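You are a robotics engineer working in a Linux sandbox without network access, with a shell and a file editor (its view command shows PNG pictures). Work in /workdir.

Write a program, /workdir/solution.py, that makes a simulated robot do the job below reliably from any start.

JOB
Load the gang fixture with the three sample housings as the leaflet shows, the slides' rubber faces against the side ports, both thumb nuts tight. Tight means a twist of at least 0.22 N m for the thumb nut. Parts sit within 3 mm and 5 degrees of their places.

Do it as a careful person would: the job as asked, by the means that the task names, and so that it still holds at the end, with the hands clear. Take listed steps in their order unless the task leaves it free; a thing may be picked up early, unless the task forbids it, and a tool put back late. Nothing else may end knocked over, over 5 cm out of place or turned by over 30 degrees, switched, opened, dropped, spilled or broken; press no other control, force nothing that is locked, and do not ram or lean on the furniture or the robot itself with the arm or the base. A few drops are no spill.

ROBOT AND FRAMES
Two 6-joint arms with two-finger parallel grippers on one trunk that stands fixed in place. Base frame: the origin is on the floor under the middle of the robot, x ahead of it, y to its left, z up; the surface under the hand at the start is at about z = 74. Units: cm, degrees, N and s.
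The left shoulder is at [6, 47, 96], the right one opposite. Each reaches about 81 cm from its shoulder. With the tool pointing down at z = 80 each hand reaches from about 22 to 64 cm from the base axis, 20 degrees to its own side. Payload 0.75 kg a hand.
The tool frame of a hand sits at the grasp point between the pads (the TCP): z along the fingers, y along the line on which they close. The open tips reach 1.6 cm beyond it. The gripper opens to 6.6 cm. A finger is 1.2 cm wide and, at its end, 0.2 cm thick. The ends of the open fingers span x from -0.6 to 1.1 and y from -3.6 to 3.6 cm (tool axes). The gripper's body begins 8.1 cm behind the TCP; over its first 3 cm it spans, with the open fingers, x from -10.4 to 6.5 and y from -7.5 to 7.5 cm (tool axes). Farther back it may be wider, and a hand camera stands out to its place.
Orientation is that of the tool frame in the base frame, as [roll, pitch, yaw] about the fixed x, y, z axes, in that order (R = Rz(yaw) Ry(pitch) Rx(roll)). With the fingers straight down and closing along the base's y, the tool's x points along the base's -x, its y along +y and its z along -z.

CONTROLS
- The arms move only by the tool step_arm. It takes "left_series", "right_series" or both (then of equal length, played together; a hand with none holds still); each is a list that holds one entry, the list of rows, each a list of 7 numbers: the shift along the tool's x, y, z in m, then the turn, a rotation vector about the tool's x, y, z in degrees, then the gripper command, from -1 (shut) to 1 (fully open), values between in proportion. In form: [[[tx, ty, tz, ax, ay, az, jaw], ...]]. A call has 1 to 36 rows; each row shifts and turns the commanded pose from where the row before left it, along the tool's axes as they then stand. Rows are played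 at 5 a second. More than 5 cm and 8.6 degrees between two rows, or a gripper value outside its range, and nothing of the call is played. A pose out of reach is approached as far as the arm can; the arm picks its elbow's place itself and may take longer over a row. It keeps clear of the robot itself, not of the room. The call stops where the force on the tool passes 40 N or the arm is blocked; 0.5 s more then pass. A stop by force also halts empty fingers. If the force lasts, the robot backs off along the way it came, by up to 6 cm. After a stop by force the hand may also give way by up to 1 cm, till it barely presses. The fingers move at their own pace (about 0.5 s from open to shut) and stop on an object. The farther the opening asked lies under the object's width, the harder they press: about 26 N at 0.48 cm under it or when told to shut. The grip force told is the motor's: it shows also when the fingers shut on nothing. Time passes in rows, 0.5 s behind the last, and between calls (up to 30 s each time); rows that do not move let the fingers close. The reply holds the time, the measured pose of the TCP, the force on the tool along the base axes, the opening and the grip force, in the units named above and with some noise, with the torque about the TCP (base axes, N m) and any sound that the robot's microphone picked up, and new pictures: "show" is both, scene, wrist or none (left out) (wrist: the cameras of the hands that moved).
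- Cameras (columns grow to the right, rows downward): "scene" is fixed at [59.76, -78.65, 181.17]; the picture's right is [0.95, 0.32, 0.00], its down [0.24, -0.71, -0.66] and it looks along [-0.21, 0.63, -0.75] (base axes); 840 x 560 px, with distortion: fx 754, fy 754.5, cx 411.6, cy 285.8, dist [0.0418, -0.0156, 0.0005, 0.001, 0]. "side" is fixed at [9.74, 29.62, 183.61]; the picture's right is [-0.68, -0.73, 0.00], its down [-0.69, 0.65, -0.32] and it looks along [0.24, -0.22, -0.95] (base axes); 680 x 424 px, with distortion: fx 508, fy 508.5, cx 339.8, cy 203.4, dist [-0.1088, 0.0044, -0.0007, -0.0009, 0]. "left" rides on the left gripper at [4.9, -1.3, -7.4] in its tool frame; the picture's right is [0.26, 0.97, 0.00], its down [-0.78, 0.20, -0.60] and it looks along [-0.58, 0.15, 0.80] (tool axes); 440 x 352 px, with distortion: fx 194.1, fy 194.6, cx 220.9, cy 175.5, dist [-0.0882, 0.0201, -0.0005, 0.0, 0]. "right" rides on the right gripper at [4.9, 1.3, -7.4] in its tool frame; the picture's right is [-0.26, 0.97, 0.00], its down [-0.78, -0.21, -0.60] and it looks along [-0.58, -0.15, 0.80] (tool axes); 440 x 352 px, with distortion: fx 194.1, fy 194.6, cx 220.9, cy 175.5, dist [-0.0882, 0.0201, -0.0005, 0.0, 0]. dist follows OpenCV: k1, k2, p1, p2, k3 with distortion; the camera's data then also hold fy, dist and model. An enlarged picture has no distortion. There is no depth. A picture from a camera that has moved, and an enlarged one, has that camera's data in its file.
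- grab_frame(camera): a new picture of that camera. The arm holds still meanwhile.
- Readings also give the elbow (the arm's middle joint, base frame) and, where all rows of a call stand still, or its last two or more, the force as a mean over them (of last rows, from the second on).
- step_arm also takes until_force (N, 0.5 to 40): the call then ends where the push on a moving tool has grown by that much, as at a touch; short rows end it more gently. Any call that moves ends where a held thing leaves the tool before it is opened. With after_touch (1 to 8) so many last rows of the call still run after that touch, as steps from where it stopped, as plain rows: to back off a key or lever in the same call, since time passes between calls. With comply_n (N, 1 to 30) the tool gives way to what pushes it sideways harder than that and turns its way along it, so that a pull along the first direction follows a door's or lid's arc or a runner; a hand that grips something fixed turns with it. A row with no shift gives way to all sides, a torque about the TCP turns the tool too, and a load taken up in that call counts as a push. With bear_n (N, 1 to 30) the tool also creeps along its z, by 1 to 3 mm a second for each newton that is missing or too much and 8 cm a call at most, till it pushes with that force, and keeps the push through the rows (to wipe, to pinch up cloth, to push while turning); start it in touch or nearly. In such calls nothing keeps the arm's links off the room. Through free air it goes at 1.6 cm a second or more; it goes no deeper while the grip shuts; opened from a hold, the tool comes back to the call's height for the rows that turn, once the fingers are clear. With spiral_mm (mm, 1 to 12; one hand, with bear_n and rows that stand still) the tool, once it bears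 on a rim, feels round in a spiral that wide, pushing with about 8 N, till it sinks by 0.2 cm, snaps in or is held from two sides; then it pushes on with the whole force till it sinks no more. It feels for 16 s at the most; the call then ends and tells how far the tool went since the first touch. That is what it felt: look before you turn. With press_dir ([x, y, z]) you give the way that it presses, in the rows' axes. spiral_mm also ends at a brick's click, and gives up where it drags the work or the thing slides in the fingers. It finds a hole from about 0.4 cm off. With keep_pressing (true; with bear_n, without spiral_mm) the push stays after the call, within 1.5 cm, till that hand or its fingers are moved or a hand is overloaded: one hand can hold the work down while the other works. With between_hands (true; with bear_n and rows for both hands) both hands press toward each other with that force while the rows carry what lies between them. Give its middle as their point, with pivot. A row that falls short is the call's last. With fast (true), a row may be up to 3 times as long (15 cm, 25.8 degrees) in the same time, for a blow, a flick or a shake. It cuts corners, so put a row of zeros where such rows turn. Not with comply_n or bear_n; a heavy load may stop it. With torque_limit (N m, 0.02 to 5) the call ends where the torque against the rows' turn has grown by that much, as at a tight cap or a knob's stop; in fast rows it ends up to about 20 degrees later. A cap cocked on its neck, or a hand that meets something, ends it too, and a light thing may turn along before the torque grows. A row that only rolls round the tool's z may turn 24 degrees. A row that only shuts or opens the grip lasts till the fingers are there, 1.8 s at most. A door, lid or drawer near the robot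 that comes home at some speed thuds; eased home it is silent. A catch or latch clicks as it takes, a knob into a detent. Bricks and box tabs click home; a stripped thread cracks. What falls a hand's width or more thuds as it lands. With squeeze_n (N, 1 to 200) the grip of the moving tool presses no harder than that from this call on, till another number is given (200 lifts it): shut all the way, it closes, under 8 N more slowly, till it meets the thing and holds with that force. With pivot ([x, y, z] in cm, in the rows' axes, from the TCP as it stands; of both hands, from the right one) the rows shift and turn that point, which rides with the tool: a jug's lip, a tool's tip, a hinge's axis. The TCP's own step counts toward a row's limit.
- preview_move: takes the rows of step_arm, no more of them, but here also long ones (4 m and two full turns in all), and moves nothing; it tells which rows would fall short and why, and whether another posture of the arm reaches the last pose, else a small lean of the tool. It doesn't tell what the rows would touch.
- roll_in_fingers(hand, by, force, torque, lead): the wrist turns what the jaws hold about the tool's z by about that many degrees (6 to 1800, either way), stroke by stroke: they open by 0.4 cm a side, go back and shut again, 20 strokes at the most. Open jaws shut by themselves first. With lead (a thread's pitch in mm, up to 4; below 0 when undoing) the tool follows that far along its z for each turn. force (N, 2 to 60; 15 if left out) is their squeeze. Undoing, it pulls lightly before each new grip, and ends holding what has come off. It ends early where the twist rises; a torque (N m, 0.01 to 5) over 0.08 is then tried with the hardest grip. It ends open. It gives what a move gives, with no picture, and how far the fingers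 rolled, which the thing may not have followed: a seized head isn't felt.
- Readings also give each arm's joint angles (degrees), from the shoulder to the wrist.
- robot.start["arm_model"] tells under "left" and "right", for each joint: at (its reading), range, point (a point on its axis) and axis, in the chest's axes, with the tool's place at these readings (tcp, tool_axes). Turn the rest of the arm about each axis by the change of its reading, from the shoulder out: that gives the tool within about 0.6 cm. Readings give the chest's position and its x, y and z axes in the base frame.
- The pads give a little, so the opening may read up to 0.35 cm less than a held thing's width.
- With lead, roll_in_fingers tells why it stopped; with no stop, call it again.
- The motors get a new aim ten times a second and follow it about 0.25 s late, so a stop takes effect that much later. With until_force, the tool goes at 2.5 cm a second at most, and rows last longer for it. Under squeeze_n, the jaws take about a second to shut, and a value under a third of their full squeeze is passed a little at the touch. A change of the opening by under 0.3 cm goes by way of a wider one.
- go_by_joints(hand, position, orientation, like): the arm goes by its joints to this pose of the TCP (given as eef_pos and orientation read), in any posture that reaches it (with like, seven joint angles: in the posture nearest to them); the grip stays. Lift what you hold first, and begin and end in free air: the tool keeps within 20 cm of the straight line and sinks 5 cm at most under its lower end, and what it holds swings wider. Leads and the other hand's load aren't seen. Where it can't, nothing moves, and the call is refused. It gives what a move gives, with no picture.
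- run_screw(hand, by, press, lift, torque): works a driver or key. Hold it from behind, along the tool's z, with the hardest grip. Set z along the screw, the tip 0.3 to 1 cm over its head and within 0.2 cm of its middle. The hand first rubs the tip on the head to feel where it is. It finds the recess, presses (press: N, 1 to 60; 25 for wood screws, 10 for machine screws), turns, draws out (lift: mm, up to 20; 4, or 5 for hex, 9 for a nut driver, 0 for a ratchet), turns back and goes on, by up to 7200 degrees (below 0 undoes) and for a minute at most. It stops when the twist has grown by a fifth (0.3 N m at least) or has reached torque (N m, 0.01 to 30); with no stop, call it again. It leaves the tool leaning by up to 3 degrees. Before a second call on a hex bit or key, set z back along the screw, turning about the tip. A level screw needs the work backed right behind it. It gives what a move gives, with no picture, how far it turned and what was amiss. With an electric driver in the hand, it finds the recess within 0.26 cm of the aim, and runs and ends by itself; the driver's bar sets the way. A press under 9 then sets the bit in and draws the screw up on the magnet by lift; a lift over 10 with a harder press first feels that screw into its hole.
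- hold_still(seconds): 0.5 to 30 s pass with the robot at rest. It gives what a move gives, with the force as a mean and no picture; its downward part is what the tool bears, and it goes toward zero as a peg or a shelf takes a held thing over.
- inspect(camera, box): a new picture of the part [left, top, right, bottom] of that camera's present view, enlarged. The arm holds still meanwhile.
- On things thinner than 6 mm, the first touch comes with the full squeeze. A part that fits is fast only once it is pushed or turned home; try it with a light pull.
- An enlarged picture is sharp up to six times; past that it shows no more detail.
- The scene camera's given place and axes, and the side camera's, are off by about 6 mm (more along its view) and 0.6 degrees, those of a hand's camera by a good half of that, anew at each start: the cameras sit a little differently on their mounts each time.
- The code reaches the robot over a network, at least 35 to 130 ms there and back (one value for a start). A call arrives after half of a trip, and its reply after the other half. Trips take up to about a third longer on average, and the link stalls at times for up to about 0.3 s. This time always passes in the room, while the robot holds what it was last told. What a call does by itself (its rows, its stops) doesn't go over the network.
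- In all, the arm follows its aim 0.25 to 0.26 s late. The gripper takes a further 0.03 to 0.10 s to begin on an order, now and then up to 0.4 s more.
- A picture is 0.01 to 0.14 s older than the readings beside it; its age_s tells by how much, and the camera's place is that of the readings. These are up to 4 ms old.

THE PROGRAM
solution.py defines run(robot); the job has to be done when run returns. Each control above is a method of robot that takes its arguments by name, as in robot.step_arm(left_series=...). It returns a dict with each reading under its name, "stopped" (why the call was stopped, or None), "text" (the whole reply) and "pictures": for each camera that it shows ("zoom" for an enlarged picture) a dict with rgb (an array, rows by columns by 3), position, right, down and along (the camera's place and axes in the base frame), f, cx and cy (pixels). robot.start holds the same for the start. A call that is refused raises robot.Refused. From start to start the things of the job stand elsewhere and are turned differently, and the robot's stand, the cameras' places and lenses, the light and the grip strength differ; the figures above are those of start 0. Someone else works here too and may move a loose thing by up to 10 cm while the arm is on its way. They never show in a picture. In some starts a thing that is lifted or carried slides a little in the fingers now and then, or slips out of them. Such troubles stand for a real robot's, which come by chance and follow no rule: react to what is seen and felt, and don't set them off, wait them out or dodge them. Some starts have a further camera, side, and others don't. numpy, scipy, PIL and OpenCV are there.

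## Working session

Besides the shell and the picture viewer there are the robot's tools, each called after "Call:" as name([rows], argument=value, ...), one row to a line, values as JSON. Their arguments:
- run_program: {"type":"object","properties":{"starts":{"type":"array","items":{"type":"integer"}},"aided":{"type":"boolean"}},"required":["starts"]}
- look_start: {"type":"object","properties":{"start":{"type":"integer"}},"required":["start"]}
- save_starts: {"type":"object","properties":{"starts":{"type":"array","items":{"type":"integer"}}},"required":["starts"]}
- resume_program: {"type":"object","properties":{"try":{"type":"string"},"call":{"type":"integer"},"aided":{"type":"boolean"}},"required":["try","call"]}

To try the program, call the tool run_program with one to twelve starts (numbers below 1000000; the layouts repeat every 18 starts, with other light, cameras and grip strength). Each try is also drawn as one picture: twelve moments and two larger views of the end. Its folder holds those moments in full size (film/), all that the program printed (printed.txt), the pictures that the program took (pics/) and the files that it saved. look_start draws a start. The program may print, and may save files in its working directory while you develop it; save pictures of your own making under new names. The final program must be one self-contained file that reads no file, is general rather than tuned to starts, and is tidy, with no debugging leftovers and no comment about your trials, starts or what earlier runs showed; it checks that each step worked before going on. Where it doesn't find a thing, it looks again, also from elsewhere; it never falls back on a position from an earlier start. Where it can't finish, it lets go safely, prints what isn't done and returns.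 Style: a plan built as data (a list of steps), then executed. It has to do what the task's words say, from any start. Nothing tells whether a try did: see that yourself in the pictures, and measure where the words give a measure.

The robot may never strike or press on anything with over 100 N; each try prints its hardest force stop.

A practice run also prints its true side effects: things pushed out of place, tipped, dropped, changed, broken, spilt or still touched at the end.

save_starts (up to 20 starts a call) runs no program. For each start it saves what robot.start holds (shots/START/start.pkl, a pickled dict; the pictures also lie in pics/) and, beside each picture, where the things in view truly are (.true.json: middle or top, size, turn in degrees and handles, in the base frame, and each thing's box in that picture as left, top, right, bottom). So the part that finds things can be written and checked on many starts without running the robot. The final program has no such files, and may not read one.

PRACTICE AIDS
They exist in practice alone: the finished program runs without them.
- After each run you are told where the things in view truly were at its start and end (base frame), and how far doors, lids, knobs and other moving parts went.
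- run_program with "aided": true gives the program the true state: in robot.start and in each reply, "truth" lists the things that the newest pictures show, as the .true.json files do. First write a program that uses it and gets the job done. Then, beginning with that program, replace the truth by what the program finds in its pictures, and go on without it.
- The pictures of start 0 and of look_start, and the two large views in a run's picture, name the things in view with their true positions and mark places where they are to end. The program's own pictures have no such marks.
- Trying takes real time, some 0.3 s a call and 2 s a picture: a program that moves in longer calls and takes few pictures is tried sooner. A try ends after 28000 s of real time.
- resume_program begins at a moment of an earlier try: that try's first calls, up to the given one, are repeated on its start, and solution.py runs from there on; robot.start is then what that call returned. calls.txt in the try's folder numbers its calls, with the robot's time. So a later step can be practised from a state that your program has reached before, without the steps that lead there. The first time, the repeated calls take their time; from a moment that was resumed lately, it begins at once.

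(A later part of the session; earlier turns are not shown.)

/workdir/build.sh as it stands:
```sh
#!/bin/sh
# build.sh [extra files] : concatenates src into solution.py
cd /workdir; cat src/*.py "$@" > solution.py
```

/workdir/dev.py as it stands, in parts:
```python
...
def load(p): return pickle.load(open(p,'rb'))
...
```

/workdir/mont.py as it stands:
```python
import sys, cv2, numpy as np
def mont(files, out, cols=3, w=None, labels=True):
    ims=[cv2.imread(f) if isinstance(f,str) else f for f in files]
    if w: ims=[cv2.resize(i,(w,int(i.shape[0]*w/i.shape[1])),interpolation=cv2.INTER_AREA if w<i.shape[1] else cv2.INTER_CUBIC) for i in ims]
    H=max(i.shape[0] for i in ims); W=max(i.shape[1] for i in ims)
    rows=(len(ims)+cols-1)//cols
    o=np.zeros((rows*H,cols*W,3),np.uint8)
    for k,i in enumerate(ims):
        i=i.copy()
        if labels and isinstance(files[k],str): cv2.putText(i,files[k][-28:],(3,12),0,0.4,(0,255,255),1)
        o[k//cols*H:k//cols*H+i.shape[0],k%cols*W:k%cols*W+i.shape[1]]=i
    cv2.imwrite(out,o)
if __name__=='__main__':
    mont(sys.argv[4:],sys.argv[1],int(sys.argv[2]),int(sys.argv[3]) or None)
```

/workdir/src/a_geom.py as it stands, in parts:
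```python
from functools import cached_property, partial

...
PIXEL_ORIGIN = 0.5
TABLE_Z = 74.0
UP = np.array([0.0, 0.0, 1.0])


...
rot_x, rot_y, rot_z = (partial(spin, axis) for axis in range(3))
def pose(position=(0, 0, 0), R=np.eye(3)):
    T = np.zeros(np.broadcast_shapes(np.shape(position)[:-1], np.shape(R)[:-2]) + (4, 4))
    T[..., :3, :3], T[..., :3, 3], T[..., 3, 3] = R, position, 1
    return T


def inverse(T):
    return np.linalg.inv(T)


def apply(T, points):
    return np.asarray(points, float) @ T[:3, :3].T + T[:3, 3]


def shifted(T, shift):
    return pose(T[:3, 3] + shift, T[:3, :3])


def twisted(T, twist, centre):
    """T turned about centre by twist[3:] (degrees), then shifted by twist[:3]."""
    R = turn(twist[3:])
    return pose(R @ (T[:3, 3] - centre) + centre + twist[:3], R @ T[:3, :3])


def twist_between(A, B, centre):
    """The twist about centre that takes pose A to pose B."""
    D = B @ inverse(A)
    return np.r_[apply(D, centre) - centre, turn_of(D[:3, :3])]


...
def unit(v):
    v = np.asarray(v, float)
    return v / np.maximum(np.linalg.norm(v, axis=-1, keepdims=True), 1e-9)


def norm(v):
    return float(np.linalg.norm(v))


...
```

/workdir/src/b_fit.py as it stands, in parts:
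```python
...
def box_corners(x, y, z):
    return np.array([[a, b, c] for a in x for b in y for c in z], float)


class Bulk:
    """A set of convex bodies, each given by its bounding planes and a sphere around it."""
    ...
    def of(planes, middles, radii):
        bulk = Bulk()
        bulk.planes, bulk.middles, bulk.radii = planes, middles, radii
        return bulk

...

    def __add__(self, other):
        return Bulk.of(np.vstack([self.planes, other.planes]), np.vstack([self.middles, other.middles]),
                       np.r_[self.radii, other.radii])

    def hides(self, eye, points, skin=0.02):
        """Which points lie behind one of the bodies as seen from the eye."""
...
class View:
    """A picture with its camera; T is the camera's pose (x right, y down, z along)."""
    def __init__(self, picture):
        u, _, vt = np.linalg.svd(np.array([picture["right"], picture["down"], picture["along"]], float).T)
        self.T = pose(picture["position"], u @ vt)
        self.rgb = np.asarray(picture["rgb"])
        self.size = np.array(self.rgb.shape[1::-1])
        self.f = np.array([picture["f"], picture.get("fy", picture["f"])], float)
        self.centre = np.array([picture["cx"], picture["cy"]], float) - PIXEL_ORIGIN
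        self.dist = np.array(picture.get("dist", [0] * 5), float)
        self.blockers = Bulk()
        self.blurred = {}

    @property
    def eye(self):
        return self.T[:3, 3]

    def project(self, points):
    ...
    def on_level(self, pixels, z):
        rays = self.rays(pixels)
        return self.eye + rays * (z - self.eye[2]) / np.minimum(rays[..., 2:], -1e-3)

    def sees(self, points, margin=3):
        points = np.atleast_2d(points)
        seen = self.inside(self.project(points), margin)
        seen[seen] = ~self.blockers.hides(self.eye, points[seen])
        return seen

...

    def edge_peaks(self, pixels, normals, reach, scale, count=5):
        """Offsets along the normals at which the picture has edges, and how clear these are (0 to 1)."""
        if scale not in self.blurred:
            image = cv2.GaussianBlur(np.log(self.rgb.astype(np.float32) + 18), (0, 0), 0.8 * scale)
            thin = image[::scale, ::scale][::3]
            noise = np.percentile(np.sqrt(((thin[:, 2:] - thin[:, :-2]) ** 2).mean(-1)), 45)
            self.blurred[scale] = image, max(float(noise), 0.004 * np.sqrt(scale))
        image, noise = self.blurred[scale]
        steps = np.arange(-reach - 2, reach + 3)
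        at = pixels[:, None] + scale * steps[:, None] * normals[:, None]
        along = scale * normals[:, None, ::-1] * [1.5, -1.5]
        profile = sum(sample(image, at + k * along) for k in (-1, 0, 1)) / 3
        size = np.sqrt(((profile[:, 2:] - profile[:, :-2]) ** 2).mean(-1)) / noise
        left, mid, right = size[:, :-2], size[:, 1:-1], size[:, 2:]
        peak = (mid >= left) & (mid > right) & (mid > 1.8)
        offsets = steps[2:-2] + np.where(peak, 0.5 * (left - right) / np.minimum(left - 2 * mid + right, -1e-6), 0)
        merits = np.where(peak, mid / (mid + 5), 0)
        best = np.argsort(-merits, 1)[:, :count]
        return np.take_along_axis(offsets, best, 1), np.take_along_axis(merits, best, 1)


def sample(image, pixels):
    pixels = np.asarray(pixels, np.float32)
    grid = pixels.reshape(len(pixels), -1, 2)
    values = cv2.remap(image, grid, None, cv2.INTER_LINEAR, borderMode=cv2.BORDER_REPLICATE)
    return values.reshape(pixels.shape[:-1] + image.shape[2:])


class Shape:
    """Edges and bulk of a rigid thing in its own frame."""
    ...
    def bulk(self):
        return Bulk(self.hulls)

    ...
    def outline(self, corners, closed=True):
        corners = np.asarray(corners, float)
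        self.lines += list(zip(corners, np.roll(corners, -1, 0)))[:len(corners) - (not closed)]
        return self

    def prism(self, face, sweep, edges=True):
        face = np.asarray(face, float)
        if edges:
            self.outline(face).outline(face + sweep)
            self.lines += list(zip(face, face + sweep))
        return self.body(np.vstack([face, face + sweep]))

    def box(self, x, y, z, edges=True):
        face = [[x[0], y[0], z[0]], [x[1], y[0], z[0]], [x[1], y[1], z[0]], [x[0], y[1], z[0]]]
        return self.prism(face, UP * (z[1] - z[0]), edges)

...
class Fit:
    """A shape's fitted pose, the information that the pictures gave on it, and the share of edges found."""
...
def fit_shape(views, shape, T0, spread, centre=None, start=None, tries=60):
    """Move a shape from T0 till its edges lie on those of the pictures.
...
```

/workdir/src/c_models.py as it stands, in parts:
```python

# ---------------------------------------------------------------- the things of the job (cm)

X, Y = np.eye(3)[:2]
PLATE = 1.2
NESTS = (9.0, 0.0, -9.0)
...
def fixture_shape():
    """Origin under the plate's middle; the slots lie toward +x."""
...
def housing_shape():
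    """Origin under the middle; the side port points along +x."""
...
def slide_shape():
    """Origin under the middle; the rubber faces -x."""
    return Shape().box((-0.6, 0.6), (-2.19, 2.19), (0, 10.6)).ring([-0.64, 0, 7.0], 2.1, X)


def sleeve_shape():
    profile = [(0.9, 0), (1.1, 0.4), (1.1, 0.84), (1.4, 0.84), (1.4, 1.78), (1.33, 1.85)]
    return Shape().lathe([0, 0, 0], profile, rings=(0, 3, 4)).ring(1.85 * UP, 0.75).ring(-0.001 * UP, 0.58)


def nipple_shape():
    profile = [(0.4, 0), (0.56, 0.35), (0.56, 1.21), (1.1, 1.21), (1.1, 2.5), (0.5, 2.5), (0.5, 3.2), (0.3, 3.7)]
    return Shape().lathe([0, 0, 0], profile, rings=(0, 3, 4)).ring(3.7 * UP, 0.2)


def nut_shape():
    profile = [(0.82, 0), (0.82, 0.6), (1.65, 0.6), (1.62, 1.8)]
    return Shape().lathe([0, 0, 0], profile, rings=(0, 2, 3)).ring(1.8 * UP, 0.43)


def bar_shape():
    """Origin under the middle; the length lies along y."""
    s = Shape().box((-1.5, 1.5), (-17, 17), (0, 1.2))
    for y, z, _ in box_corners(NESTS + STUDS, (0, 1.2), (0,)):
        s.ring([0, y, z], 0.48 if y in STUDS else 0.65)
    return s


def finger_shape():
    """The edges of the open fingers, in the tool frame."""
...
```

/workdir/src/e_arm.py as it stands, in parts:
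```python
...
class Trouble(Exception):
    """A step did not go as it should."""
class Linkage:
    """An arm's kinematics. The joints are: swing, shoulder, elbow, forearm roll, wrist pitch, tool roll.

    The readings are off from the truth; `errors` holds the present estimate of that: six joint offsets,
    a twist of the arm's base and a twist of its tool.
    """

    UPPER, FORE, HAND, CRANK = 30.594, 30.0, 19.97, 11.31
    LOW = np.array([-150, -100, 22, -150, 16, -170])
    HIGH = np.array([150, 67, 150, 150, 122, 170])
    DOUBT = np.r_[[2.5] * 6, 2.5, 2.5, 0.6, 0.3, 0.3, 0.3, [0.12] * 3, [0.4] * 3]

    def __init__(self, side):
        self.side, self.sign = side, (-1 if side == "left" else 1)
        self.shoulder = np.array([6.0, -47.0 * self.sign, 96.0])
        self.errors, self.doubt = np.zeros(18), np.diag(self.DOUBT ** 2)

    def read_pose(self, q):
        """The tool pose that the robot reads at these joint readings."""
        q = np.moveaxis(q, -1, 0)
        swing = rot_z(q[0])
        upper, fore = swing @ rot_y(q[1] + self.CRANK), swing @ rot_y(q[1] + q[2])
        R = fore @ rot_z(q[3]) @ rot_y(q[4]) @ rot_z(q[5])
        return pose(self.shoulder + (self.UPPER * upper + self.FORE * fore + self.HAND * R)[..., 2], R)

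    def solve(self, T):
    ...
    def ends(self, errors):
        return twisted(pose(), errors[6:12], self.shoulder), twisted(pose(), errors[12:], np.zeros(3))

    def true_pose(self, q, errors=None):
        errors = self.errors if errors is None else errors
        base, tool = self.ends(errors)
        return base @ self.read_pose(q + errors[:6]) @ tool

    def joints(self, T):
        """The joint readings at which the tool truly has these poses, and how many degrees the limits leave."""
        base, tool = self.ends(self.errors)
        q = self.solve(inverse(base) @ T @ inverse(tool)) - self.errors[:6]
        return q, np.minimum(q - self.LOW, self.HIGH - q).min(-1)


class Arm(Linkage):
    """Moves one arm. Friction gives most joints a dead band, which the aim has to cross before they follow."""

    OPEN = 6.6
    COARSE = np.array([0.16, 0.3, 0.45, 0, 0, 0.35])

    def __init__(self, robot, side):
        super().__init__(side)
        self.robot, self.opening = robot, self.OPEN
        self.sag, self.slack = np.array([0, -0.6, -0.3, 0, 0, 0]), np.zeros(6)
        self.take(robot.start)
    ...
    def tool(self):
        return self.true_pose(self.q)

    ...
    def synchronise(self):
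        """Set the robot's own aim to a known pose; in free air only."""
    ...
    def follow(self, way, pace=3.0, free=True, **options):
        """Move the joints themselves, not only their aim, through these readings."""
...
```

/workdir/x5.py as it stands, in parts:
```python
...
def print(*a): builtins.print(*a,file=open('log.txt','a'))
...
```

```bash
cd /workdir && python - <<'E'
import re
s=open('src/a_geom.py').read()
s=s.replace("TABLE_Z = 74.0\nUP = np.array([0.0, 0.0, 1.0])\n","X, Y, UP = np.eye(3)\n")
s=s.replace('''def shifted(T, shift):
    return pose(T[:3, 3] + shift, T[:3, :3])
''','''def apply_each(poses, points):
    return points @ np.swapaxes(poses[..., :3, :3], -1, -2) + poses[..., None, :3, 3]


def shifted(T, shift):
    return pose(T[..., :3, 3] + shift, T[..., :3, :3])
''')
s+='''

def within(values, limits, softness):
    """1 for values well within the limits, 0 for those well outside."""
    return np.clip(np.minimum(values - limits[0], limits[1] - values) / softness + 0.5, 0, 1)


def thinned(points, spacing):
    return points[np.unique(np.round(points / spacing), axis=0, return_index=True)[1]]
'''
open('src/a_geom.py','w').write(s)
s=open('src/c_models.py').read()
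s=s.replace("X, Y = np.eye(3)[:2]\n","")
s=s.replace("# ---------------------------------------------------------------- the things of the job (cm)\n","# ---------------------------------------------------------------- the things of the job (cm)\n# All places are given in the fixture's frame, in which the table top lies at z = 0.\n")
s+='''

def leaflet_shape():
    """Origin at the middle of the lower front edge; the print faces -x."""
    s = Shape().outline([[0, -21, 0], [15, -21, 26], [15, 21, 26], [0, 21, 0]])
    return s.prism([[0, -21, 0], [15, -21, 26], [16, -21, 24.5], [2, -21, 0]], 42 * Y, edges=False)


def gripper_hulls(sign, width):
    """The gripper in the tool frame; the two fingers come first."""
    finger = np.array([(0.85, 0, 1.62), (-0.22, 0, 1.62), (0.85, 0.2, 1.62), (-0.22, 0.2, 1.62),
                       (2.1, 0.3, -4.1), (-2.3, 0.4, -5.1), (2.0, 2.2, -3.6), (-2.3, 2.3, -5.1)])
    carriage = box_corners((-2.5, 2.7), (0.35, 3.0), (-7.3, -4.4))
    hulls = [(part + width / 2 * Y) * [1, k, 1] for part in (finger, carriage) for k in (-1, 1)]
    return hulls + [box_corners(*limits) for limits in (
        ((-1.9, 1.9), (-7.5, 7.5), (-10.2, -7.3)), ((1.9, 3.2), (-7.5, 7.5), (-10.2, -9.5)),
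        ((4.3, 6.5), 1.3 * sign + np.array([-1.1, 1.1]), (-9.4, -6.9)), ((-10.8, -6), (-2.1, 2.1), (-14.5, -10.3)),
        ((-3.6, 2.7), (-2.7, 2.7), (-16, -9)), ((-4, 4), (-4, 4), (-24, -16)))]


def surface_points(hulls, spacing):
    points = []
    for corners in hulls:
        for a, b, c in corners[ConvexHull(corners).simplices]:
            steps = np.linspace(0, 1, 2 + int(max(norm(b - a), norm(c - b), norm(c - a)) / spacing * 1.5))
            u, v = np.array(np.meshgrid(steps, steps))[:, steps[:, None] + steps < 1.001, None]
            points.append(a + u * (b - a) + v * (c - a))
    return thinned(np.vstack(hulls + points), spacing)


class Grip:
    """A way to hold a thing: the tool's pose in the thing's frame, with the fingertips down to a given level."""

    def __init__(self, place, level, width, yaw, tilt, depth=0.4, cost=0.0):
        self.width, self.cost, self.pad = width, cost, np.array([0.3, 0, 1.62 - depth])
        R = rot_z(yaw) @ rot_y(180 - tilt)
        height = level + depth * abs(R[2, 2]) + 0.55 * abs(R[2, 0])
        self.T = pose(np.r_[place, height] - R @ self.pad, R)


class Kind:
    """A kind of thing: its shape, its colour, the ways it can rest on the table and those to grip it.

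    The colour is given by limits on hue, saturation and lightness, all relative to the table's.
    """

    def __init__(self, name, shape, hue, saturation, lightness, turns=1, lying=(), grips=()):
        self.name, self.shape, self.grips = name, shape, list(grips)
        self.hue, self.saturation, self.lightness = hue, saturation, lightness
        self.symmetries = pose(R=rot_z(np.arange(turns) * 360 / turns))
        self.size = float(np.ptp(shape.corners, axis=0).max())
        self.rests = []
        for R in (np.eye(3), *lying):
            self.rests.append(pose(-np.r_[(R @ shape.middle)[:2], (shape.corners @ R[2]).min()], R))

    @cached_property
    def probes(self):
        """Points inside the thing, and points just around it."""
        margin, corners = 0.45 + 0.06 * self.size, self.shape.corners
        points = np.random.default_rng(0).uniform(corners.min(0) - margin, corners.max(0) + margin, (6000, 3))
        gaps = self.shape.bulk.gaps(points, 2 * margin)
        return points[gaps < -0.05][:48], points[(gaps > 0.3 * margin) & (gaps < margin)][:96]

    @cached_property
    def surface(self):
        return surface_points(self.shape.hulls, 1.0)

    def tint(self, colours):
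        hue, saturation, lightness = colours
        return (within(hue, self.hue, 8) * within(saturation, self.saturation, 0.06)
                * within(lightness, self.lightness, 0.2))


def both_ways(*angles):
    return sorted({sign * angle for angle in angles for sign in (-1, 1)})


def round_grips(level, width):
    return [Grip((0, 0), level, width, 0, tilt) for tilt in both_ways(0, 10, 20, 28, 35, 42, 50, 57, 130, 140, 180)]


TILTS = both_ways(0, 8, 16, 23, 30, 36, 42, 48)
ROUND = dict(turns=24, lying=(rot_y(90), rot_y(180)))
ANY = (-999, 999)
HOUSING = Kind("housing", housing_shape(), (-105, -50), (0.11, 0.55), (-0.6, 9), lying=(rot_x(90), rot_x(-90)),
               grips=[Grip((-2.6, 0), 6.65, 3.08, yaw, tilt, 0.8) for yaw in (0, 180) for tilt in TILTS])
SLIDE = Kind("slide", slide_shape(), (-28, 15), (0.45, 9), ANY, lying=(rot_y(90), rot_y(-90), rot_x(90), rot_x(-90)),
             grips=[Grip((0, 0), 9.25, 1.2, yaw, tilt, 0.5) for yaw in (-90, 90) for tilt in TILTS]
             + [Grip((0, 0), 8.6, 4.38, yaw, tilt, 0.7) for yaw in (0, 180) for tilt in TILTS]
             + [Grip((0, 0), 8.6, 4.38, yaw, tilt, 0.1, 1) for yaw in (0, 180) for tilt in both_ways(54, 62)]
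             + [Grip((0, 0), 8.6, 4.54, yaw + skew, tilt, 0.3, 3) for yaw in (0, 180) for skew in (-15, 15) for tilt in TILTS])
SLEEVE = Kind("sleeve", sleeve_shape(), (-62, -32), (0.55, 9), ANY, grips=round_grips(0.98, 2.8), **ROUND)
NIPPLE = Kind("nipple", nipple_shape(), (-95, -62), (0.45, 9), ANY, grips=round_grips(1.4, 2.2), **ROUND)
NUT = Kind("nut", nut_shape(), ANY, (-9, 0.3), (-9, -0.7), grips=round_grips(0.6, 3.28), **ROUND)
BAR = Kind("bar", bar_shape(), (110, 165), (0.3, 9), ANY, turns=2,
           grips=[Grip((0, y), 0.12, 3.0, 90, tilt, 0.5, abs(y) / 2) for y in both_ways(0, 2, 4) for tilt in TILTS])
FIXTURE = Kind("fixture", fixture_shape(), ANY, (-9, 0.3), (-9, -0.55))
LEAFLET = Kind("leaflet", leaflet_shape(), ANY, (-9, 0.25), (0.15, 9))
SLIDE_HOLDER = Kind("slide holder", Shape().box((-6.8, 6.8), (-3.2, 3.2), (0, 3)), ANY, (-9, 0.2), (0.2, 9), turns=2)
NIPPLE_HOLDER = Kind("nipple holder", Shape().box((-6.8, 6.8), (-2, 2), (0, 2)), ANY, (-9, 0.2), (0.2, 9), turns=2)
'''
open('src/c_models.py','w').write(s)
E
cat > src/d_find.py <<'E'


# ---------------------------------------------------------------- finding things by colour and shape

WORK_AREA = np.array([[-26.0, -52.0], [30.0, 49.0]])


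def grid(area, step):
    """Points on the table, step apart."""
    x, y = np.meshgrid(*(np.arange(low, high, step) for low, high in np.transpose(area)))
    return np.stack([x.ravel(), y.ravel(), np.zeros(x.size)], 1)


def table_colour(views):
    points = grid(WORK_AREA * [0.8, 0.9], 2.0)
    seen = [sample(view.rgb, view.project(points[view.sees(points)])) for view in views if view.sees(points).any()]
    return np.log(np.percentile(np.vstack(seen), 58, axis=0) + 8).astype(np.float32)


class Evidence:
    """Where some pictures show a kind's colour."""

    def __init__(self, kind, views, level):
        self.kind, self.views, self.images = kind, views, []
        for view in views:
            image = kind.tint(view.colours())
            pixels = np.stack(np.meshgrid(*(np.linspace(0, n - 1, n // 4) for n in view.size)), -1)
            hidden = view.blockers.hides(view.eye, view.on_level(pixels, level).reshape(-1, 3)).reshape(pixels.shape[:2])
            image[cv2.resize(hidden.astype(np.float32), tuple(view.size)) > 0] = np.nan
            self.images.append(np.pad(image, 1, constant_values=np.nan))

    def at(self, points):
        """For each picture, how well these points show the colour; NaN where it doesn't show them."""
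        values = []
        for view, image in zip(self.views, self.images):
            pixels = np.clip(view.project(points) + 1.5, 0, view.size + 1).astype(int)
            values.append(image[pixels[..., 1], pixels[..., 0]])
        return np.array(values)

    def cover(self, points):
        values = self.at(points)
        return np.nansum(values, (0, -1)) / (np.isfinite(values).sum((0, -1)) + 0.1 * points.shape[-2])

    def rate(self, poses):
        """How well the colour fills the thing at these poses, less how much of it lies around."""
        inside, around = (apply_each(poses, points) for points in self.kind.probes)
        spill = np.nan_to_num(np.fmin.reduce(self.at(around)))
        return self.cover(inside) - spill.mean(-1)

    def search(self, area, rest, count):
        """The best few distinct poses in which the thing could rest so within the area, with their ratings."""
        kind, random = self.kind, np.random.default_rng(0)
        step = min(0.4 + 0.06 * kind.size, 1.5)
        seeds = grid(area, step)
        seeds = seeds[self.cover(seeds[:, None] + apply(rest, kind.probes[0][:10]) * UP) > 0.25]
        turning = len(kind.symmetries) < 3 or abs(rest[2, 2]) < 0.9
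        yaws = np.arange(0, 360, 10 if kind.size > 20 else 20 if kind.size > 5 else 45) if turning else [0.0]
        poses = pose(seeds[:, None], rot_z(yaws)).reshape(-1, 4, 4)
        ratings = np.concatenate([[]] + [self.rate(poses[k:k + 1000] @ rest) for k in range(0, len(poses), 1000)])
        found = []
        while len(found) < count and ratings.max(initial=0) > 0.1:
            T = poses[ratings.argmax()]
            for scale in (1, 0.7, 0.4, 0.2):
                steps = np.vstack([np.zeros(4), scale * random.normal(size=(40, 4))])
                trials = T @ pose(steps[:, :3] * [0.6 * step, 0.6 * step, 0], rot_z(steps[:, 3] * 180 / len(yaws) * turning))
                rated = self.rate(trials @ rest)
                T = trials[rated.argmax()]
            found.append((float(rated.max()), T @ rest))
            ratings[kind.shape.bulk.at(T @ rest).gaps(apply_each(poses, apply(rest, kind.shape.middle)[None])[:, 0], 3) < 1.5] = 0
            ratings[ratings.argmax()] *= ratings.max() < found[-1][0] or norm(poses[ratings.argmax()][:3, 3] - T[:3, 3]) > 3
        return found
E
python - <<'E'
s=open('/workdir/src/b_fit.py').read()
s=s.replace('''    def edge_peaks(self''','''    def colours(self):
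        """Hue, saturation and lightness of each pixel, relative to the table's colour."""
        levels = np.log(cv2.GaussianBlur(self.rgb.astype(np.float32), (0, 0), 0.8) + 8) - self.table_colour
        red, blue = levels[..., 0] - levels[..., 1], levels[..., 2] - levels[..., 1]
        return np.degrees(np.arctan2(blue, red)), np.hypot(red, blue), levels.mean(-1)

    def edge_peaks(self''')
s=s.replace('''        self.blockers = Bulk()
        self.blurred = {}
''','''        self.blockers, self.blurred, self.table_colour = Bulk(), {}, None
''')
open('/workdir/src/b_fit.py','w').write(s)
E
```

```text
(no output)
```

```bash
cd /workdir && python - <<'E'
s=open('src/d_find.py').read()
a=s.index("        found = []")
s=s[:a]+'''        found, middles = [], poses[:, :3, 3] + apply(rest, kind.shape.middle)
        while len(found) < count and ratings.max(initial=0) > 0.1:
            T = poses[ratings.argmax()]
            ratings[ratings.argmax()] = 0
            for scale in (1, 0.7, 0.4, 0.2):
                steps = np.vstack([np.zeros(4), scale * random.normal(size=(40, 4))])
                trials = T @ pose(steps[:, :3] * [0.6 * step, 0.6 * step, 0], rot_z(steps[:, 3] * 180 / len(yaws) * turning))
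                rated = self.rate(trials @ rest)
                T = trials[rated.argmax()]
            found.append((float(rated.max()), T @ rest))
            ratings[kind.shape.bulk.at(T @ rest).gaps(middles, 2) < 1.5] = 0
        return found
'''
open('src/d_find.py','w').write(s)
s=open('src/e_arm.py').read()
s=s.replace("    DOUBT = np.r_[[2.5] * 6, 2.5, 2.5, 0.6, 0.3, 0.3, 0.3, [0.12] * 3, [0.4] * 3]","    DOUBT = np.r_[[2.5] * 6, 4, 4, 0.6, 0.3, 0.3, 3, [0.12] * 3, [0.4] * 3]")
s=s.replace('''    The readings are off from the truth; `errors` holds the present estimate of that: six joint offsets,
    a twist of the arm's base and a twist of its tool.
''','''    `stand` is the pose of the robot's base frame. The readings are off from the truth; `errors` holds the
    present estimate of that: six joint offsets, a twist of the arm's base and a twist of its tool.
''')
s=s.replace('''        self.errors, self.doubt = np.zeros(18), np.diag(self.DOUBT ** 2)
''','''        self.stand = pose([-50, -8, -74])
        self.errors, self.doubt = np.zeros(18), np.diag(self.DOUBT ** 2)
''')
s=s.replace("        return twisted(pose(), errors[6:12], self.shoulder), twisted","        return self.stand @ twisted(pose(), errors[6:12], self.shoulder), twisted")
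s=s.replace('''

class Arm(Linkage):''','''
    def slopes(self, q, centre):
        """How each of the errors twists the tool about the centre."""
        D = np.array([self.true_pose(q, self.errors + 0.01 * e) for e in np.eye(18)]) @ inverse(self.true_pose(q))
        twists = np.concatenate([(D @ np.r_[centre, 1])[..., :3] - centre, np.degrees(D[..., [2, 0, 1], [1, 2, 0]])], -1)
        return np.moveaxis(twists, 0, -1) / 0.01


class Arm(Linkage):''')
open('src/e_arm.py','w').write(s)
E
cat > src/f_hand.py <<'E'


class Hand(Arm):
    """An arm with its gripper and its camera, which calibrates itself on sightings of the fixture."""

    def __init__(self, robot, side):
        super().__init__(robot, side)
        self.lens = View(robot.grab_frame(camera=side)["pictures"][side])
        self.mount = self.nominal = inverse(self.read_pose(self.q)) @ self.lens.T
        self.sightings, self.table_colour, self.load = [], None, None
        self.rest = self.solve(pose([26, 36 if side == "left" else -58, 108], rot_y(180)))

    def fingers(self, width):
        return gripper(self.sign, round(width, 1)).fingers

    def would_see(self, tools, points):
        """Which points the camera shows, past the open fingers, at each of these tool poses."""
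        self.lens.T, self.lens.blockers = self.mount, self.fingers(self.OPEN)
        local = apply_each(inverse(tools), points)
        return self.lens.sees(local.reshape(-1, 3), 12).reshape(local.shape[:-1])

    def snap(self, points=None):
        """A new picture, enlarged around the points if any are given."""
        if points is None:
            view = View(self.robot.grab_frame(camera=self.side)["pictures"][self.side])
        else:
            self.lens.T, size = self.tool @ self.mount, self.lens.size
            pixels = np.clip(self.lens.project(points), 0, size)
            half = size / 2 * np.clip(1.1 * (np.ptp(pixels, axis=0) / size).max(), 1 / 6, 1)
            middle = np.clip((pixels.min(0) + pixels.max(0)) / 2, half, size - half)
            box = np.r_[middle - half, middle + half].round().astype(int).tolist()
            view = View(self.robot.inspect(camera=self.side, box=box)["pictures"]["zoom"])
        self.q = self.solve(view.T @ inverse(self.nominal))
        view.hand, view.q, view.width = self, self.q, self.width
        return view

    def learn_mount(self, views):
        """Find the camera's true place on the gripper from where the pictures show the open fingers."""
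        for view in views:
            view.T, view.blockers = self.nominal, Bulk()
        fit = fit_shape(views, finger_shape(), pose(), [0.2, 0.15, 0.35, 0.15, 0.15, 0.15], self.nominal[:3, 3])
        self.mount = inverse(fit.T) @ self.nominal

    def wobble(self, q, centre):
        """Covariance, as a twist about the centre, of the play in the arm that no calibration explains."""
        J = self.slopes(q, centre)
        return J * np.r_[0.03, 0.06, 0.06, 0.1, 0.1, 0.1, [0.0] * 6, [0.015] * 3, [0.04] * 3] ** 2 @ J.T

    def spread(self, q, centre):
        """Covariance of where the camera shows a thing that stands at the centre."""
        J = self.slopes(q, centre)
        return J @ self.doubt @ J.T + self.wobble(q, centre)

    def sight(self, view, fit):
        """Learn from a fit of the fixture in one picture."""
        noise = np.linalg.inv(fit.information + 1e-3 * np.eye(6)) + self.wobble(view.q, fit.centre)
        self.sightings.append((view.q, inverse(fit.T) @ view.T, fit.centre, np.linalg.inv(noise)))
        self.calibrate()

    def calibrate(self):
        slopes = [self.slopes(q, centre) for q, _, centre, _ in self.sightings]
        for rounds in range(5):
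            information = np.diag(self.DOUBT ** -2)
            pull = -information @ self.errors
            for J, (q, camera, centre, weight) in zip(slopes, self.sightings):
                miss = twist_between(self.true_pose(q) @ self.mount, camera, centre)
                weight = weight / (1 + (rounds > 1) * (miss @ weight @ miss) / 20)
                information, pull = information + J.T @ weight @ J, pull + J.T @ weight @ miss
            self.doubt = np.linalg.inv(information)
            self.errors = self.errors + self.doubt @ pull
E
cat > src/g_plan.py <<'E'


# ---------------------------------------------------------------- planning

class Terrain:
    """Height maps of all that stands in the way, widened by about 0.1, 0.7 and 1.9 cm."""

    CELL, LOW, SIZE = 0.2, np.array([-60.0, -66.0]), np.array([520, 690])

    def __init__(self, bulk):
        heights = np.zeros(self.SIZE, np.float32)
        for planes, middle, radius in zip(bulk.planes, bulk.middles, bulk.radii):
            (i, j), (k, m) = self.cells(middle - radius - 0.3), self.cells(middle + radius + 0.3) + 1
            x, y = (self.LOW[axis] + self.CELL * np.arange(*span) for axis, span in enumerate(((i, k), (j, m))))
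            top, bottom = np.full((k - i, m - j), np.inf), np.full((k - i, m - j), -np.inf)
            for a, b, c, d in np.unique(planes, axis=0):
                level = (0.1 * np.hypot(a, b) - a * x[:, None] - b * y - d) / (c + 1e-9)
                top, bottom = (np.minimum(top, level), bottom) if c + 1e-9 > 0 else (top, np.maximum(bottom, level))
            heights[i:k, j:m] = np.maximum(heights[i:k, j:m], np.where(top > bottom, top, 0))
        disc = cv2.getStructuringElement(cv2.MORPH_ELLIPSE, (7, 7))
        self.maps = [heights, cv2.dilate(heights, disc), cv2.dilate(heights, disc, iterations=3)]

    def cells(self, points):
        return np.clip((points[..., :2] - self.LOW) / self.CELL + 0.5, 0, self.SIZE - 1).astype(int)

    def gaps(self, poses, points, *widenings):
        """For each widening, how high the points are above the terrain at each pose."""
        points = apply_each(poses, points)
        cells = self.cells(points) @ [self.SIZE[1], 1]
        return [(points[..., 2] - self.maps[k].ravel()[cells]).min(-1) for k in widenings]

    def crowding(self, tools, shape):
        """A cost for how near the gripper comes to things at these poses; infinite where it touches."""
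        costs = np.full(len(tools), np.inf)
        free = self.gaps(tools, shape.corners, 0)[0] > -0.02
        tips, near_tips = self.gaps(tools[free], shape.tips, 0, 1)
        body, near_body = self.gaps(tools[free], shape.body, 1, 2)
        costs[free] = np.where((tips > -0.02) & (body > 0.45), 0.5 * (near_tips < -0.02) + np.clip(1.5 - near_body, 0, 1.5), np.inf)
        return costs


def grip_costs(hand, kind, poses, terrain, rise):
    """How hard it is to have a thing in the hand at these poses, by pose, symmetry and grip."""
    tools = poses[:, None, None] @ kind.symmetries[:, None] @ np.array([grip.T for grip in kind.grips])
    costs = np.full(tools.shape[:3], np.inf)
    upright = tools[..., 2, 2] < -0.45
    costs[upright] = reach_costs(hand, tools[upright], rise)
    for g, grip in enumerate(kind.grips):
        possible = np.isfinite(costs[..., g])
        shape = gripper(hand.sign, round(grip.width + PLAY, 1))
        costs[possible, g] += grip.cost / 2 + terrain.crowding(tools[possible, g], shape)
    return costs


def reach_costs(hand, tools, rise):
    """How hard it is for the arm to come straight down to these tool poses."""
    q, spare = hand.joints(tools)
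    spare = np.minimum(spare, hand.joints(shifted(tools, rise * UP))[1])
    tilt = np.degrees(np.arccos(np.clip(-tools[..., 2, 2], -1, 1)))
    costs = (tilt / 30) ** 2 + 2 * np.exp(-np.maximum(spare, 0) / 5) + (q[..., 3] / 70) ** 2 + (q[..., 5] / 150) ** 2
    return np.where(spare > 0, costs, np.inf)


def find_route(hand, goal, terrain):
    """A way in joint space to the goal that arches over all that stands between."""
    shape, start = gripper(hand.sign, round(max(hand.width, hand.opening), 1)), hand.q
    points = np.vstack([shape.tips[::3], shape.body])
    if hand.load:
        points = np.vstack([points, apply(hand.load.held, hand.load.kind.surface)])
    share = np.linspace(0, 1, 13 + int(abs(goal - start).max() / 1.5))[:, None]
    line, arch = start + (goal - start) * share ** 2 * (3 - 2 * share), 4 * share * (1 - share)
    lifts = np.outer([2, 5, 9, 14, 20, 28, 38], [0, -1, 0, 0, 1, 0])
    detours = np.random.default_rng(0).normal([0, -25, 20, 0, 5, 0], [20, 15, 20, 15, 20, 30], (60, 6))
    for bends in (lifts, detours):
        ways = np.clip(line + arch * bends[:, None], np.minimum(hand.LOW, line), np.maximum(hand.HIGH, line))
        tight, wide = terrain.gaps(hand.true_pose(ways), points, 0, 2)
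        free = (tight >= np.minimum(0.5, tight[:, [0, -1]].min(1, keepdims=True) - 0.05)).all(1)
        costs = (np.clip(2.5 - wide, 0, 2.5) * arch[:, 0]).mean(1) * 150 + np.linalg.norm(bends, axis=1)
        if free.any():
            return ways[np.where(free, costs, np.inf).argmin()][1:]
    raise Trouble(f"no free way for the {hand.side} arm")
E
python - <<'E'
s=open('/workdir/src/c_models.py').read()
a=s.index("def gripper_hulls"); b=s.index("def surface_points"); c=s.index("class Grip:")
s=s[:a]+s[b:c]+'''class Gripper:
    """The gripper's shape in the tool frame at one opening."""

    FINGER = np.array([(0.85, 0, 1.62), (-0.22, 0, 1.62), (0.85, 0.2, 1.62), (-0.22, 0.2, 1.62),
                       (2.1, 0.3, -4.1), (-2.3, 0.4, -5.1), (2.0, 2.2, -3.6), (-2.3, 2.3, -5.1)])

    def __init__(self, sign, width):
        carriage = box_corners((-2.5, 2.7), (0.35, 3.0), (-7.3, -4.4))
        jaws = [(part + width / 2 * Y) * [1, k, 1] for part in (self.FINGER, carriage) for k in (-1, 1)]
        rail = ((-1.9, 1.9), (-7.5, 7.5), (-10.2, -7.3)), ((1.9, 3.2), (-7.5, 7.5), (-10.2, -9.5))
        camera = (4.3, 6.5), (1.3 * sign - 1.1, 1.3 * sign + 1.1), (-9.4, -6.9)
        block = (-10.8, -6), (-2.1, 2.1), (-14.5, -10.3)
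        wrist = ((-3.6, 2.7), (-2.7, 2.7), (-16, -9)), ((-4, 4), (-4, 4), (-24, -16))
        hulls = jaws + [box_corners(*limits) for limits in (*rail, camera, block, *wrist)]
        self.fingers = Bulk([np.vstack([jaw - 0.1 * Y, jaw + [0.1, 0.1, 0.1], jaw - 0.1 * X]) for jaw in jaws[:0]] + jaws)
        self.corners, self.tips, self.body = np.vstack(hulls), surface_points(hulls[:2], 0.45), surface_points(hulls, 1.4)
        self.tips, self.body = self.tips[self.tips[:, 2] > -2], self.body[self.body[:, 2] < -1.5]


gripper = cache(Gripper)


'''+s[c:]
s=s.replace("Bulk([np.vstack([jaw - 0.1 * Y, jaw + [0.1, 0.1, 0.1], jaw - 0.1 * X]) for jaw in jaws[:0]] + jaws)","Bulk(jaws).grown(0.12)")
s=s.replace("TILTS = both_ways","PLAY = 1.0\nTILTS = both_ways")
open('/workdir/src/c_models.py','w').write(s)
s=open('/workdir/src/a_geom.py').read()
s=s.replace("from functools import cached_property, partial","from functools import cache, cached_property, partial")
open('/workdir/src/a_geom.py','w').write(s)
s=open('/workdir/src/b_fit.py').read()
s=s.replace('''    def __add__(self, other):''','''    def grown(self, margin):
        return Bulk.of(self.planes - [0, 0, 0, margin], self.middles, self.radii + margin)

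    def __add__(self, other):''')
open('/workdir/src/b_fit.py','w').write(s)
E
python - <<'E'
import sys; sys.path.insert(0,'/workdir')
from dev import *
t=time.time(); g=gripper(1,3.8); print(time.time()-t,len(g.tips),len(g.body),len(g.corners))
for k in (HOUSING,SLIDE,SLEEVE,NIPPLE,NUT,BAR,FIXTURE,LEAFLET,SLIDE_HOLDER): print(k.name,[len(p) for p in k.probes],len(k.surface),len(k.grips),k.size, max(len(np.unique(ConvexHull(h).equations.round(4),axis=0)) for h in k.shape.hulls))
print([len(np.unique(ConvexHull(Gripper.FINGER).equations.round(4),axis=0))])
t=time.time(); T=Terrain(FIXTURE.shape.bulk+HOUSING.shape.bulk.at(pose([-1.56,0,1.8]))+LEAFLET.shape.bulk.at(pose([15,0,0]))); print(time.time()-t)
cv2.imwrite('/workdir/tmp/a.png',np.hstack([np.clip(m[220:400,210:450]*16,0,255) for m in T.maps]).repeat(2,0).repeat(2,1).astype(np.uint8))
E
```

```text
0.13686680793762207 246 588 80
housing [48, 96] 535 30 14.760000000000002 16
slide [48, 96] 150 128 10.6 6
sleeve [48, 96] 27 21 2.8 16
nipple [48, 96] 25 21 3.7 16
nut [48, 96] 45 21 3.3 16
bar [48, 96] 350 75 34.0 6
fixture [48, 96] 2818 0 36.0 16
leaflet [48, 96] 3196 0 42.0 6
slide holder [48, 96] 290 0 13.6 6
[10]
0.06247973442077637
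```

View /workdir/tmp/a.png

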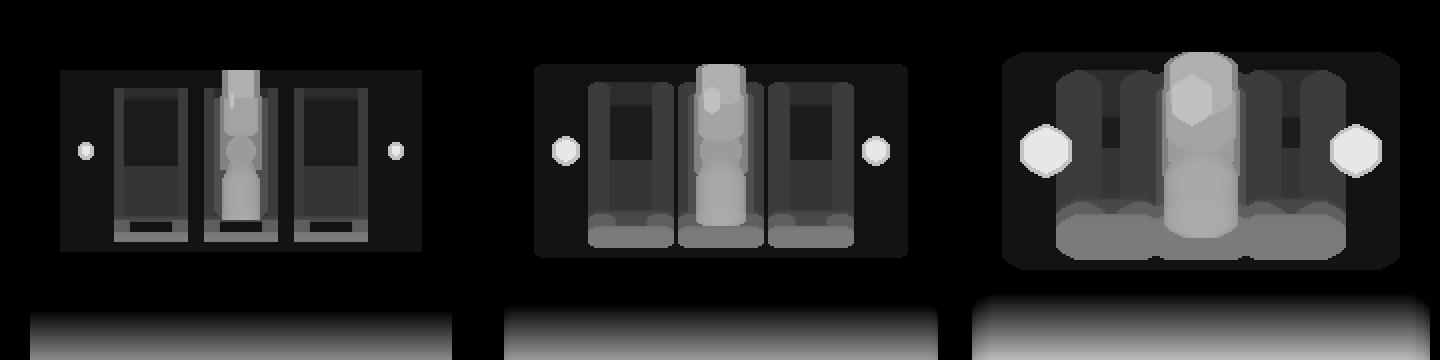

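```bash
cd /workdir && python - <<'E'
s=open('/workdir/src/g_plan.py').read()
s=s.replace("disc = cv2.getStructuringElement(cv2.MORPH_ELLIPSE, (7, 7))","disc = (np.hypot(*np.mgrid[-3:4, -3:4]) < 3.3).astype(np.uint8)")
open('/workdir/src/g_plan.py','w').write(s)
s=open('/workdir/src/c_models.py').read()
s=s.replace("surface_points(hulls[:2], 0.45), surface_points(hulls, 1.4)","surface_points(hulls[:2], 0.6), surface_points(hulls, 1.5)")
open('/workdir/src/c_models.py','w').write(s)
E
cat > src/h_bench.py <<'E'


# ---------------------------------------------------------------- the bench as the robot knows it

WALLS = Bulk([box_corners((-60, 45), (61, 70), (0, 90)), box_corners((-60, -12.5), (53, 70), (0, 90))])
UNSURVEYED = Bulk([box_corners((-26, 45), (-66, 60), (0, 15)),
                   np.vstack([box_corners((9, 45), (-45, 45), (0,)), box_corners((24, 45), (-45, 45), (27,))])])
ROBOT_PLATE = Bulk([box_corners((-20, 18.5), (-65, 65), (60, 84))])


class Thing:
    def __init__(self, kind, T):
        self.kind, self.T, self.held, self.seat = kind, T, None, None

    @property
    def middle(self):
        return apply(self.T, self.kind.shape.middle)


class Bench:
    """Keeps track of the things, and moves the hands among them to look."""

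    def __init__(self, robot):
        self.hands = [Hand(robot, side) for side in ("left", "right")]
        self.things, self.views, self.surveyed = [Thing(FIXTURE, pose())], [], False
        self.random = np.random.default_rng(1)

    def bulk(self, without=()):
        return sum((thing.kind.shape.bulk.at(thing.T) for thing in self.things if thing not in without), Bulk())

    def terrain(self, without=()):
        bulk = self.bulk(without) + WALLS + ROBOT_PLATE.at(self.hands[0].ends(self.hands[0].errors)[0])
        return Terrain(bulk if self.surveyed else bulk + UNSURVEYED)

    def expose(self, views, without=()):
        """Give the views their cameras' true places, and all that may hide something in them."""
        others = self.bulk(without)
        for view in views:
            tool = view.hand.true_pose(view.q)
            view.T, view.table_colour = tool @ view.hand.mount, view.hand.table_colour
            view.blockers = view.hand.fingers(view.width).at(tool) + others
        return views

    def travel(self, hand, goal):
        """Take a hand through free air to these joint readings, after the other hand has made room."""
        for other in self.hands:
            if other is not hand and abs(other.q - other.rest).max() > 8:
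                self.travel_alone(other, other.rest)
        self.travel_alone(hand, goal)

    def travel_alone(self, hand, goal):
        if not hand.in_step:
            hand.synchronise()
        hand.follow(find_route(hand, goal, self.terrain([hand.load])), 3.6)

    def viewpoints(self, hand, lowest):
        """Some random joint readings, with their tool poses, at which the hand looks down from free air."""
        q = self.random.uniform([-75, -35, 30, -55, 22, -130], [75, 55, 120, 55, 112, 130], (20000, 6))
        tools = hand.true_pose(q)
        cameras = tools @ hand.mount
        keep = (abs(tools[:, 2, 3] - lowest - 5) < 5) & (tools[:, 2, 2] < -0.6) & (cameras[:, 2, 2] < -0.55)
        keep &= (abs(tools[:, 1, 3]) < 45) & (tools[:, 0, 3] > -32)
        keep[keep] = self.terrain().gaps(tools[keep], gripper(hand.sign, hand.OPEN).body, 2)[0] > 3
        return q[keep], tools[keep]

    def calibrate(self, hand):
        """Look at the fixture from several sides till the arm's true kinematics are known."""
        if hand is not self.hands[0]:
            hand.stand = self.hands[0].ends(self.hands[0].errors * np.repeat([0, 1, 0], [6, 3, 9]))[0]
        views, centre = [], FIXTURE.shape.middle * [1, 1, 0.4]
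        for _ in range(16):
            q, tools = self.viewpoints(hand, 28 if len(hand.sightings) < 2 else 20)
            shown = hand.would_see(tools, FIXTURE.probes[0] * (1.0 if hand.sightings else 1.6)).mean(1)
            J = hand.slopes(q, centre) / np.repeat([0.06, 0.15], 3)[:, None]
            gains = np.linalg.slogdet(np.eye(6) + J @ hand.doubt @ np.swapaxes(J, 1, 2))[1] * bool(hand.sightings)
            gains += 8 * shown - 0.1 * np.linalg.norm(tools[:, :3, 3] - centre, axis=1) - abs(q - hand.q).max(1) / 120
            self.travel(hand, q[gains.argmax()])
            views.append(hand.snap())
            if len(views) == 1:
                hand.learn_mount(views)
            hand.table_colour = table_colour(self.expose(views, self.things))
            if hand.sightings:
                fit = fit_shape(views[-1:], FIXTURE.shape, pose(), hand.spread(hand.q, centre), centre, tries=150)
            else:
                fit = self.first_sighting(hand, views[-1], centre)
            log(hand.side, "calibration view", hand.q, fit.share, fit.count)
            if fit.share > 0.6 and fit.count > 150:
                hand.sight(views[-1], fit)
            if len(hand.sightings) == 7:
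                hand.learn_mount(views)
                hand.calibrate()
                self.views += views
                return
        raise Trouble(f"the {hand.side} camera does not find the fixture")

    def first_sighting(self, hand, view, centre):
        """Search a picture for the fixture, and put the robot's stand where that tells."""
        fits = [Fit(pose(), centre, None, 0.0, 0)]
        for _, T in Evidence(FIXTURE, [view], 2).search([[-20, -25], [20, 25]], pose(), 2):
            T = T @ pose(R=rot_z(180 * (T[0, 0] < 0)))
            ray, known = unit(apply(T, centre) - view.eye), np.diag([0, 0, 0, 0, 0, 4.0 ** -2])
            known[:3, :3] = np.eye(3) - np.outer(ray, ray)
            spread = np.linalg.inv(np.linalg.inv(hand.spread(view.q, apply(T, centre))) + known)
            fits.append(fit_shape([view], FIXTURE.shape, T, spread, apply(T, centre), tries=300))
        return max(fits, key=lambda fit: fit.share)

    def survey_view(self, hand, points, wants):
        """Take the picture that shows most of the wanted points from near."""
        q, tools = self.viewpoints(hand, 19)
        q, tools = q[:600], tools[:600]
        distances = np.linalg.norm((tools @ hand.mount)[:, None, :3, 3] - points, axis=-1)
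        gains = (hand.would_see(tools, points) * np.minimum(1, 36 / distances) ** 3) @ wants
        self.travel(hand, q[(gains * (1 - abs(q - hand.q).max(1) / 600)).argmax()])
        self.views.append(hand.snap())
        return self.views[-1]
E
cat > xlog.py <<'E'


import pickle, time
_LOG = open("log.txt", "w")
np.set_printoptions(precision=2, suppress=True, linewidth=200)
def log(*a):
    print(*[round(x, 2) if isinstance(x, float) else x for x in a], file=_LOG, flush=True)
E
cat > x8.py <<'E'
def dump(b, name, extra=None):
    V=[]
    for v in b.views:
        d={k:x for k,x in v.__dict__.items() if k not in('hand','blockers','blurred')}; d['side']=v.hand.side; V.append(d)
    H={h.side:{k:getattr(h,k) for k in('stand','errors','doubt','mount','nominal','sightings','table_colour','q')} for h in b.hands}
    pickle.dump(dict(views=V,hands=H,extra=extra),open(name,'wb'))
def run(robot):
    b=Bench(robot)
    try:
        for hand in b.hands:
            t=time.process_time()
            b.calibrate(hand)
            log(hand.errors, time.process_time()-t, hand.reply['t'])
            points=grid(WORK_AREA,4.0)+UP
            for k in range(4):
                seen=sum(v.sees(points)*np.minimum(1,36/np.linalg.norm(points-v.eye,axis=1))**3 for v in b.expose(b.views))
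                b.survey_view(hand,points,np.exp(-seen))
            log('survey', time.process_time()-t, hand.reply['t'])
    finally:
        dump(b,'state.pkl')
E
./build.sh xlog.py x8.py
```

```text
(no output)
```

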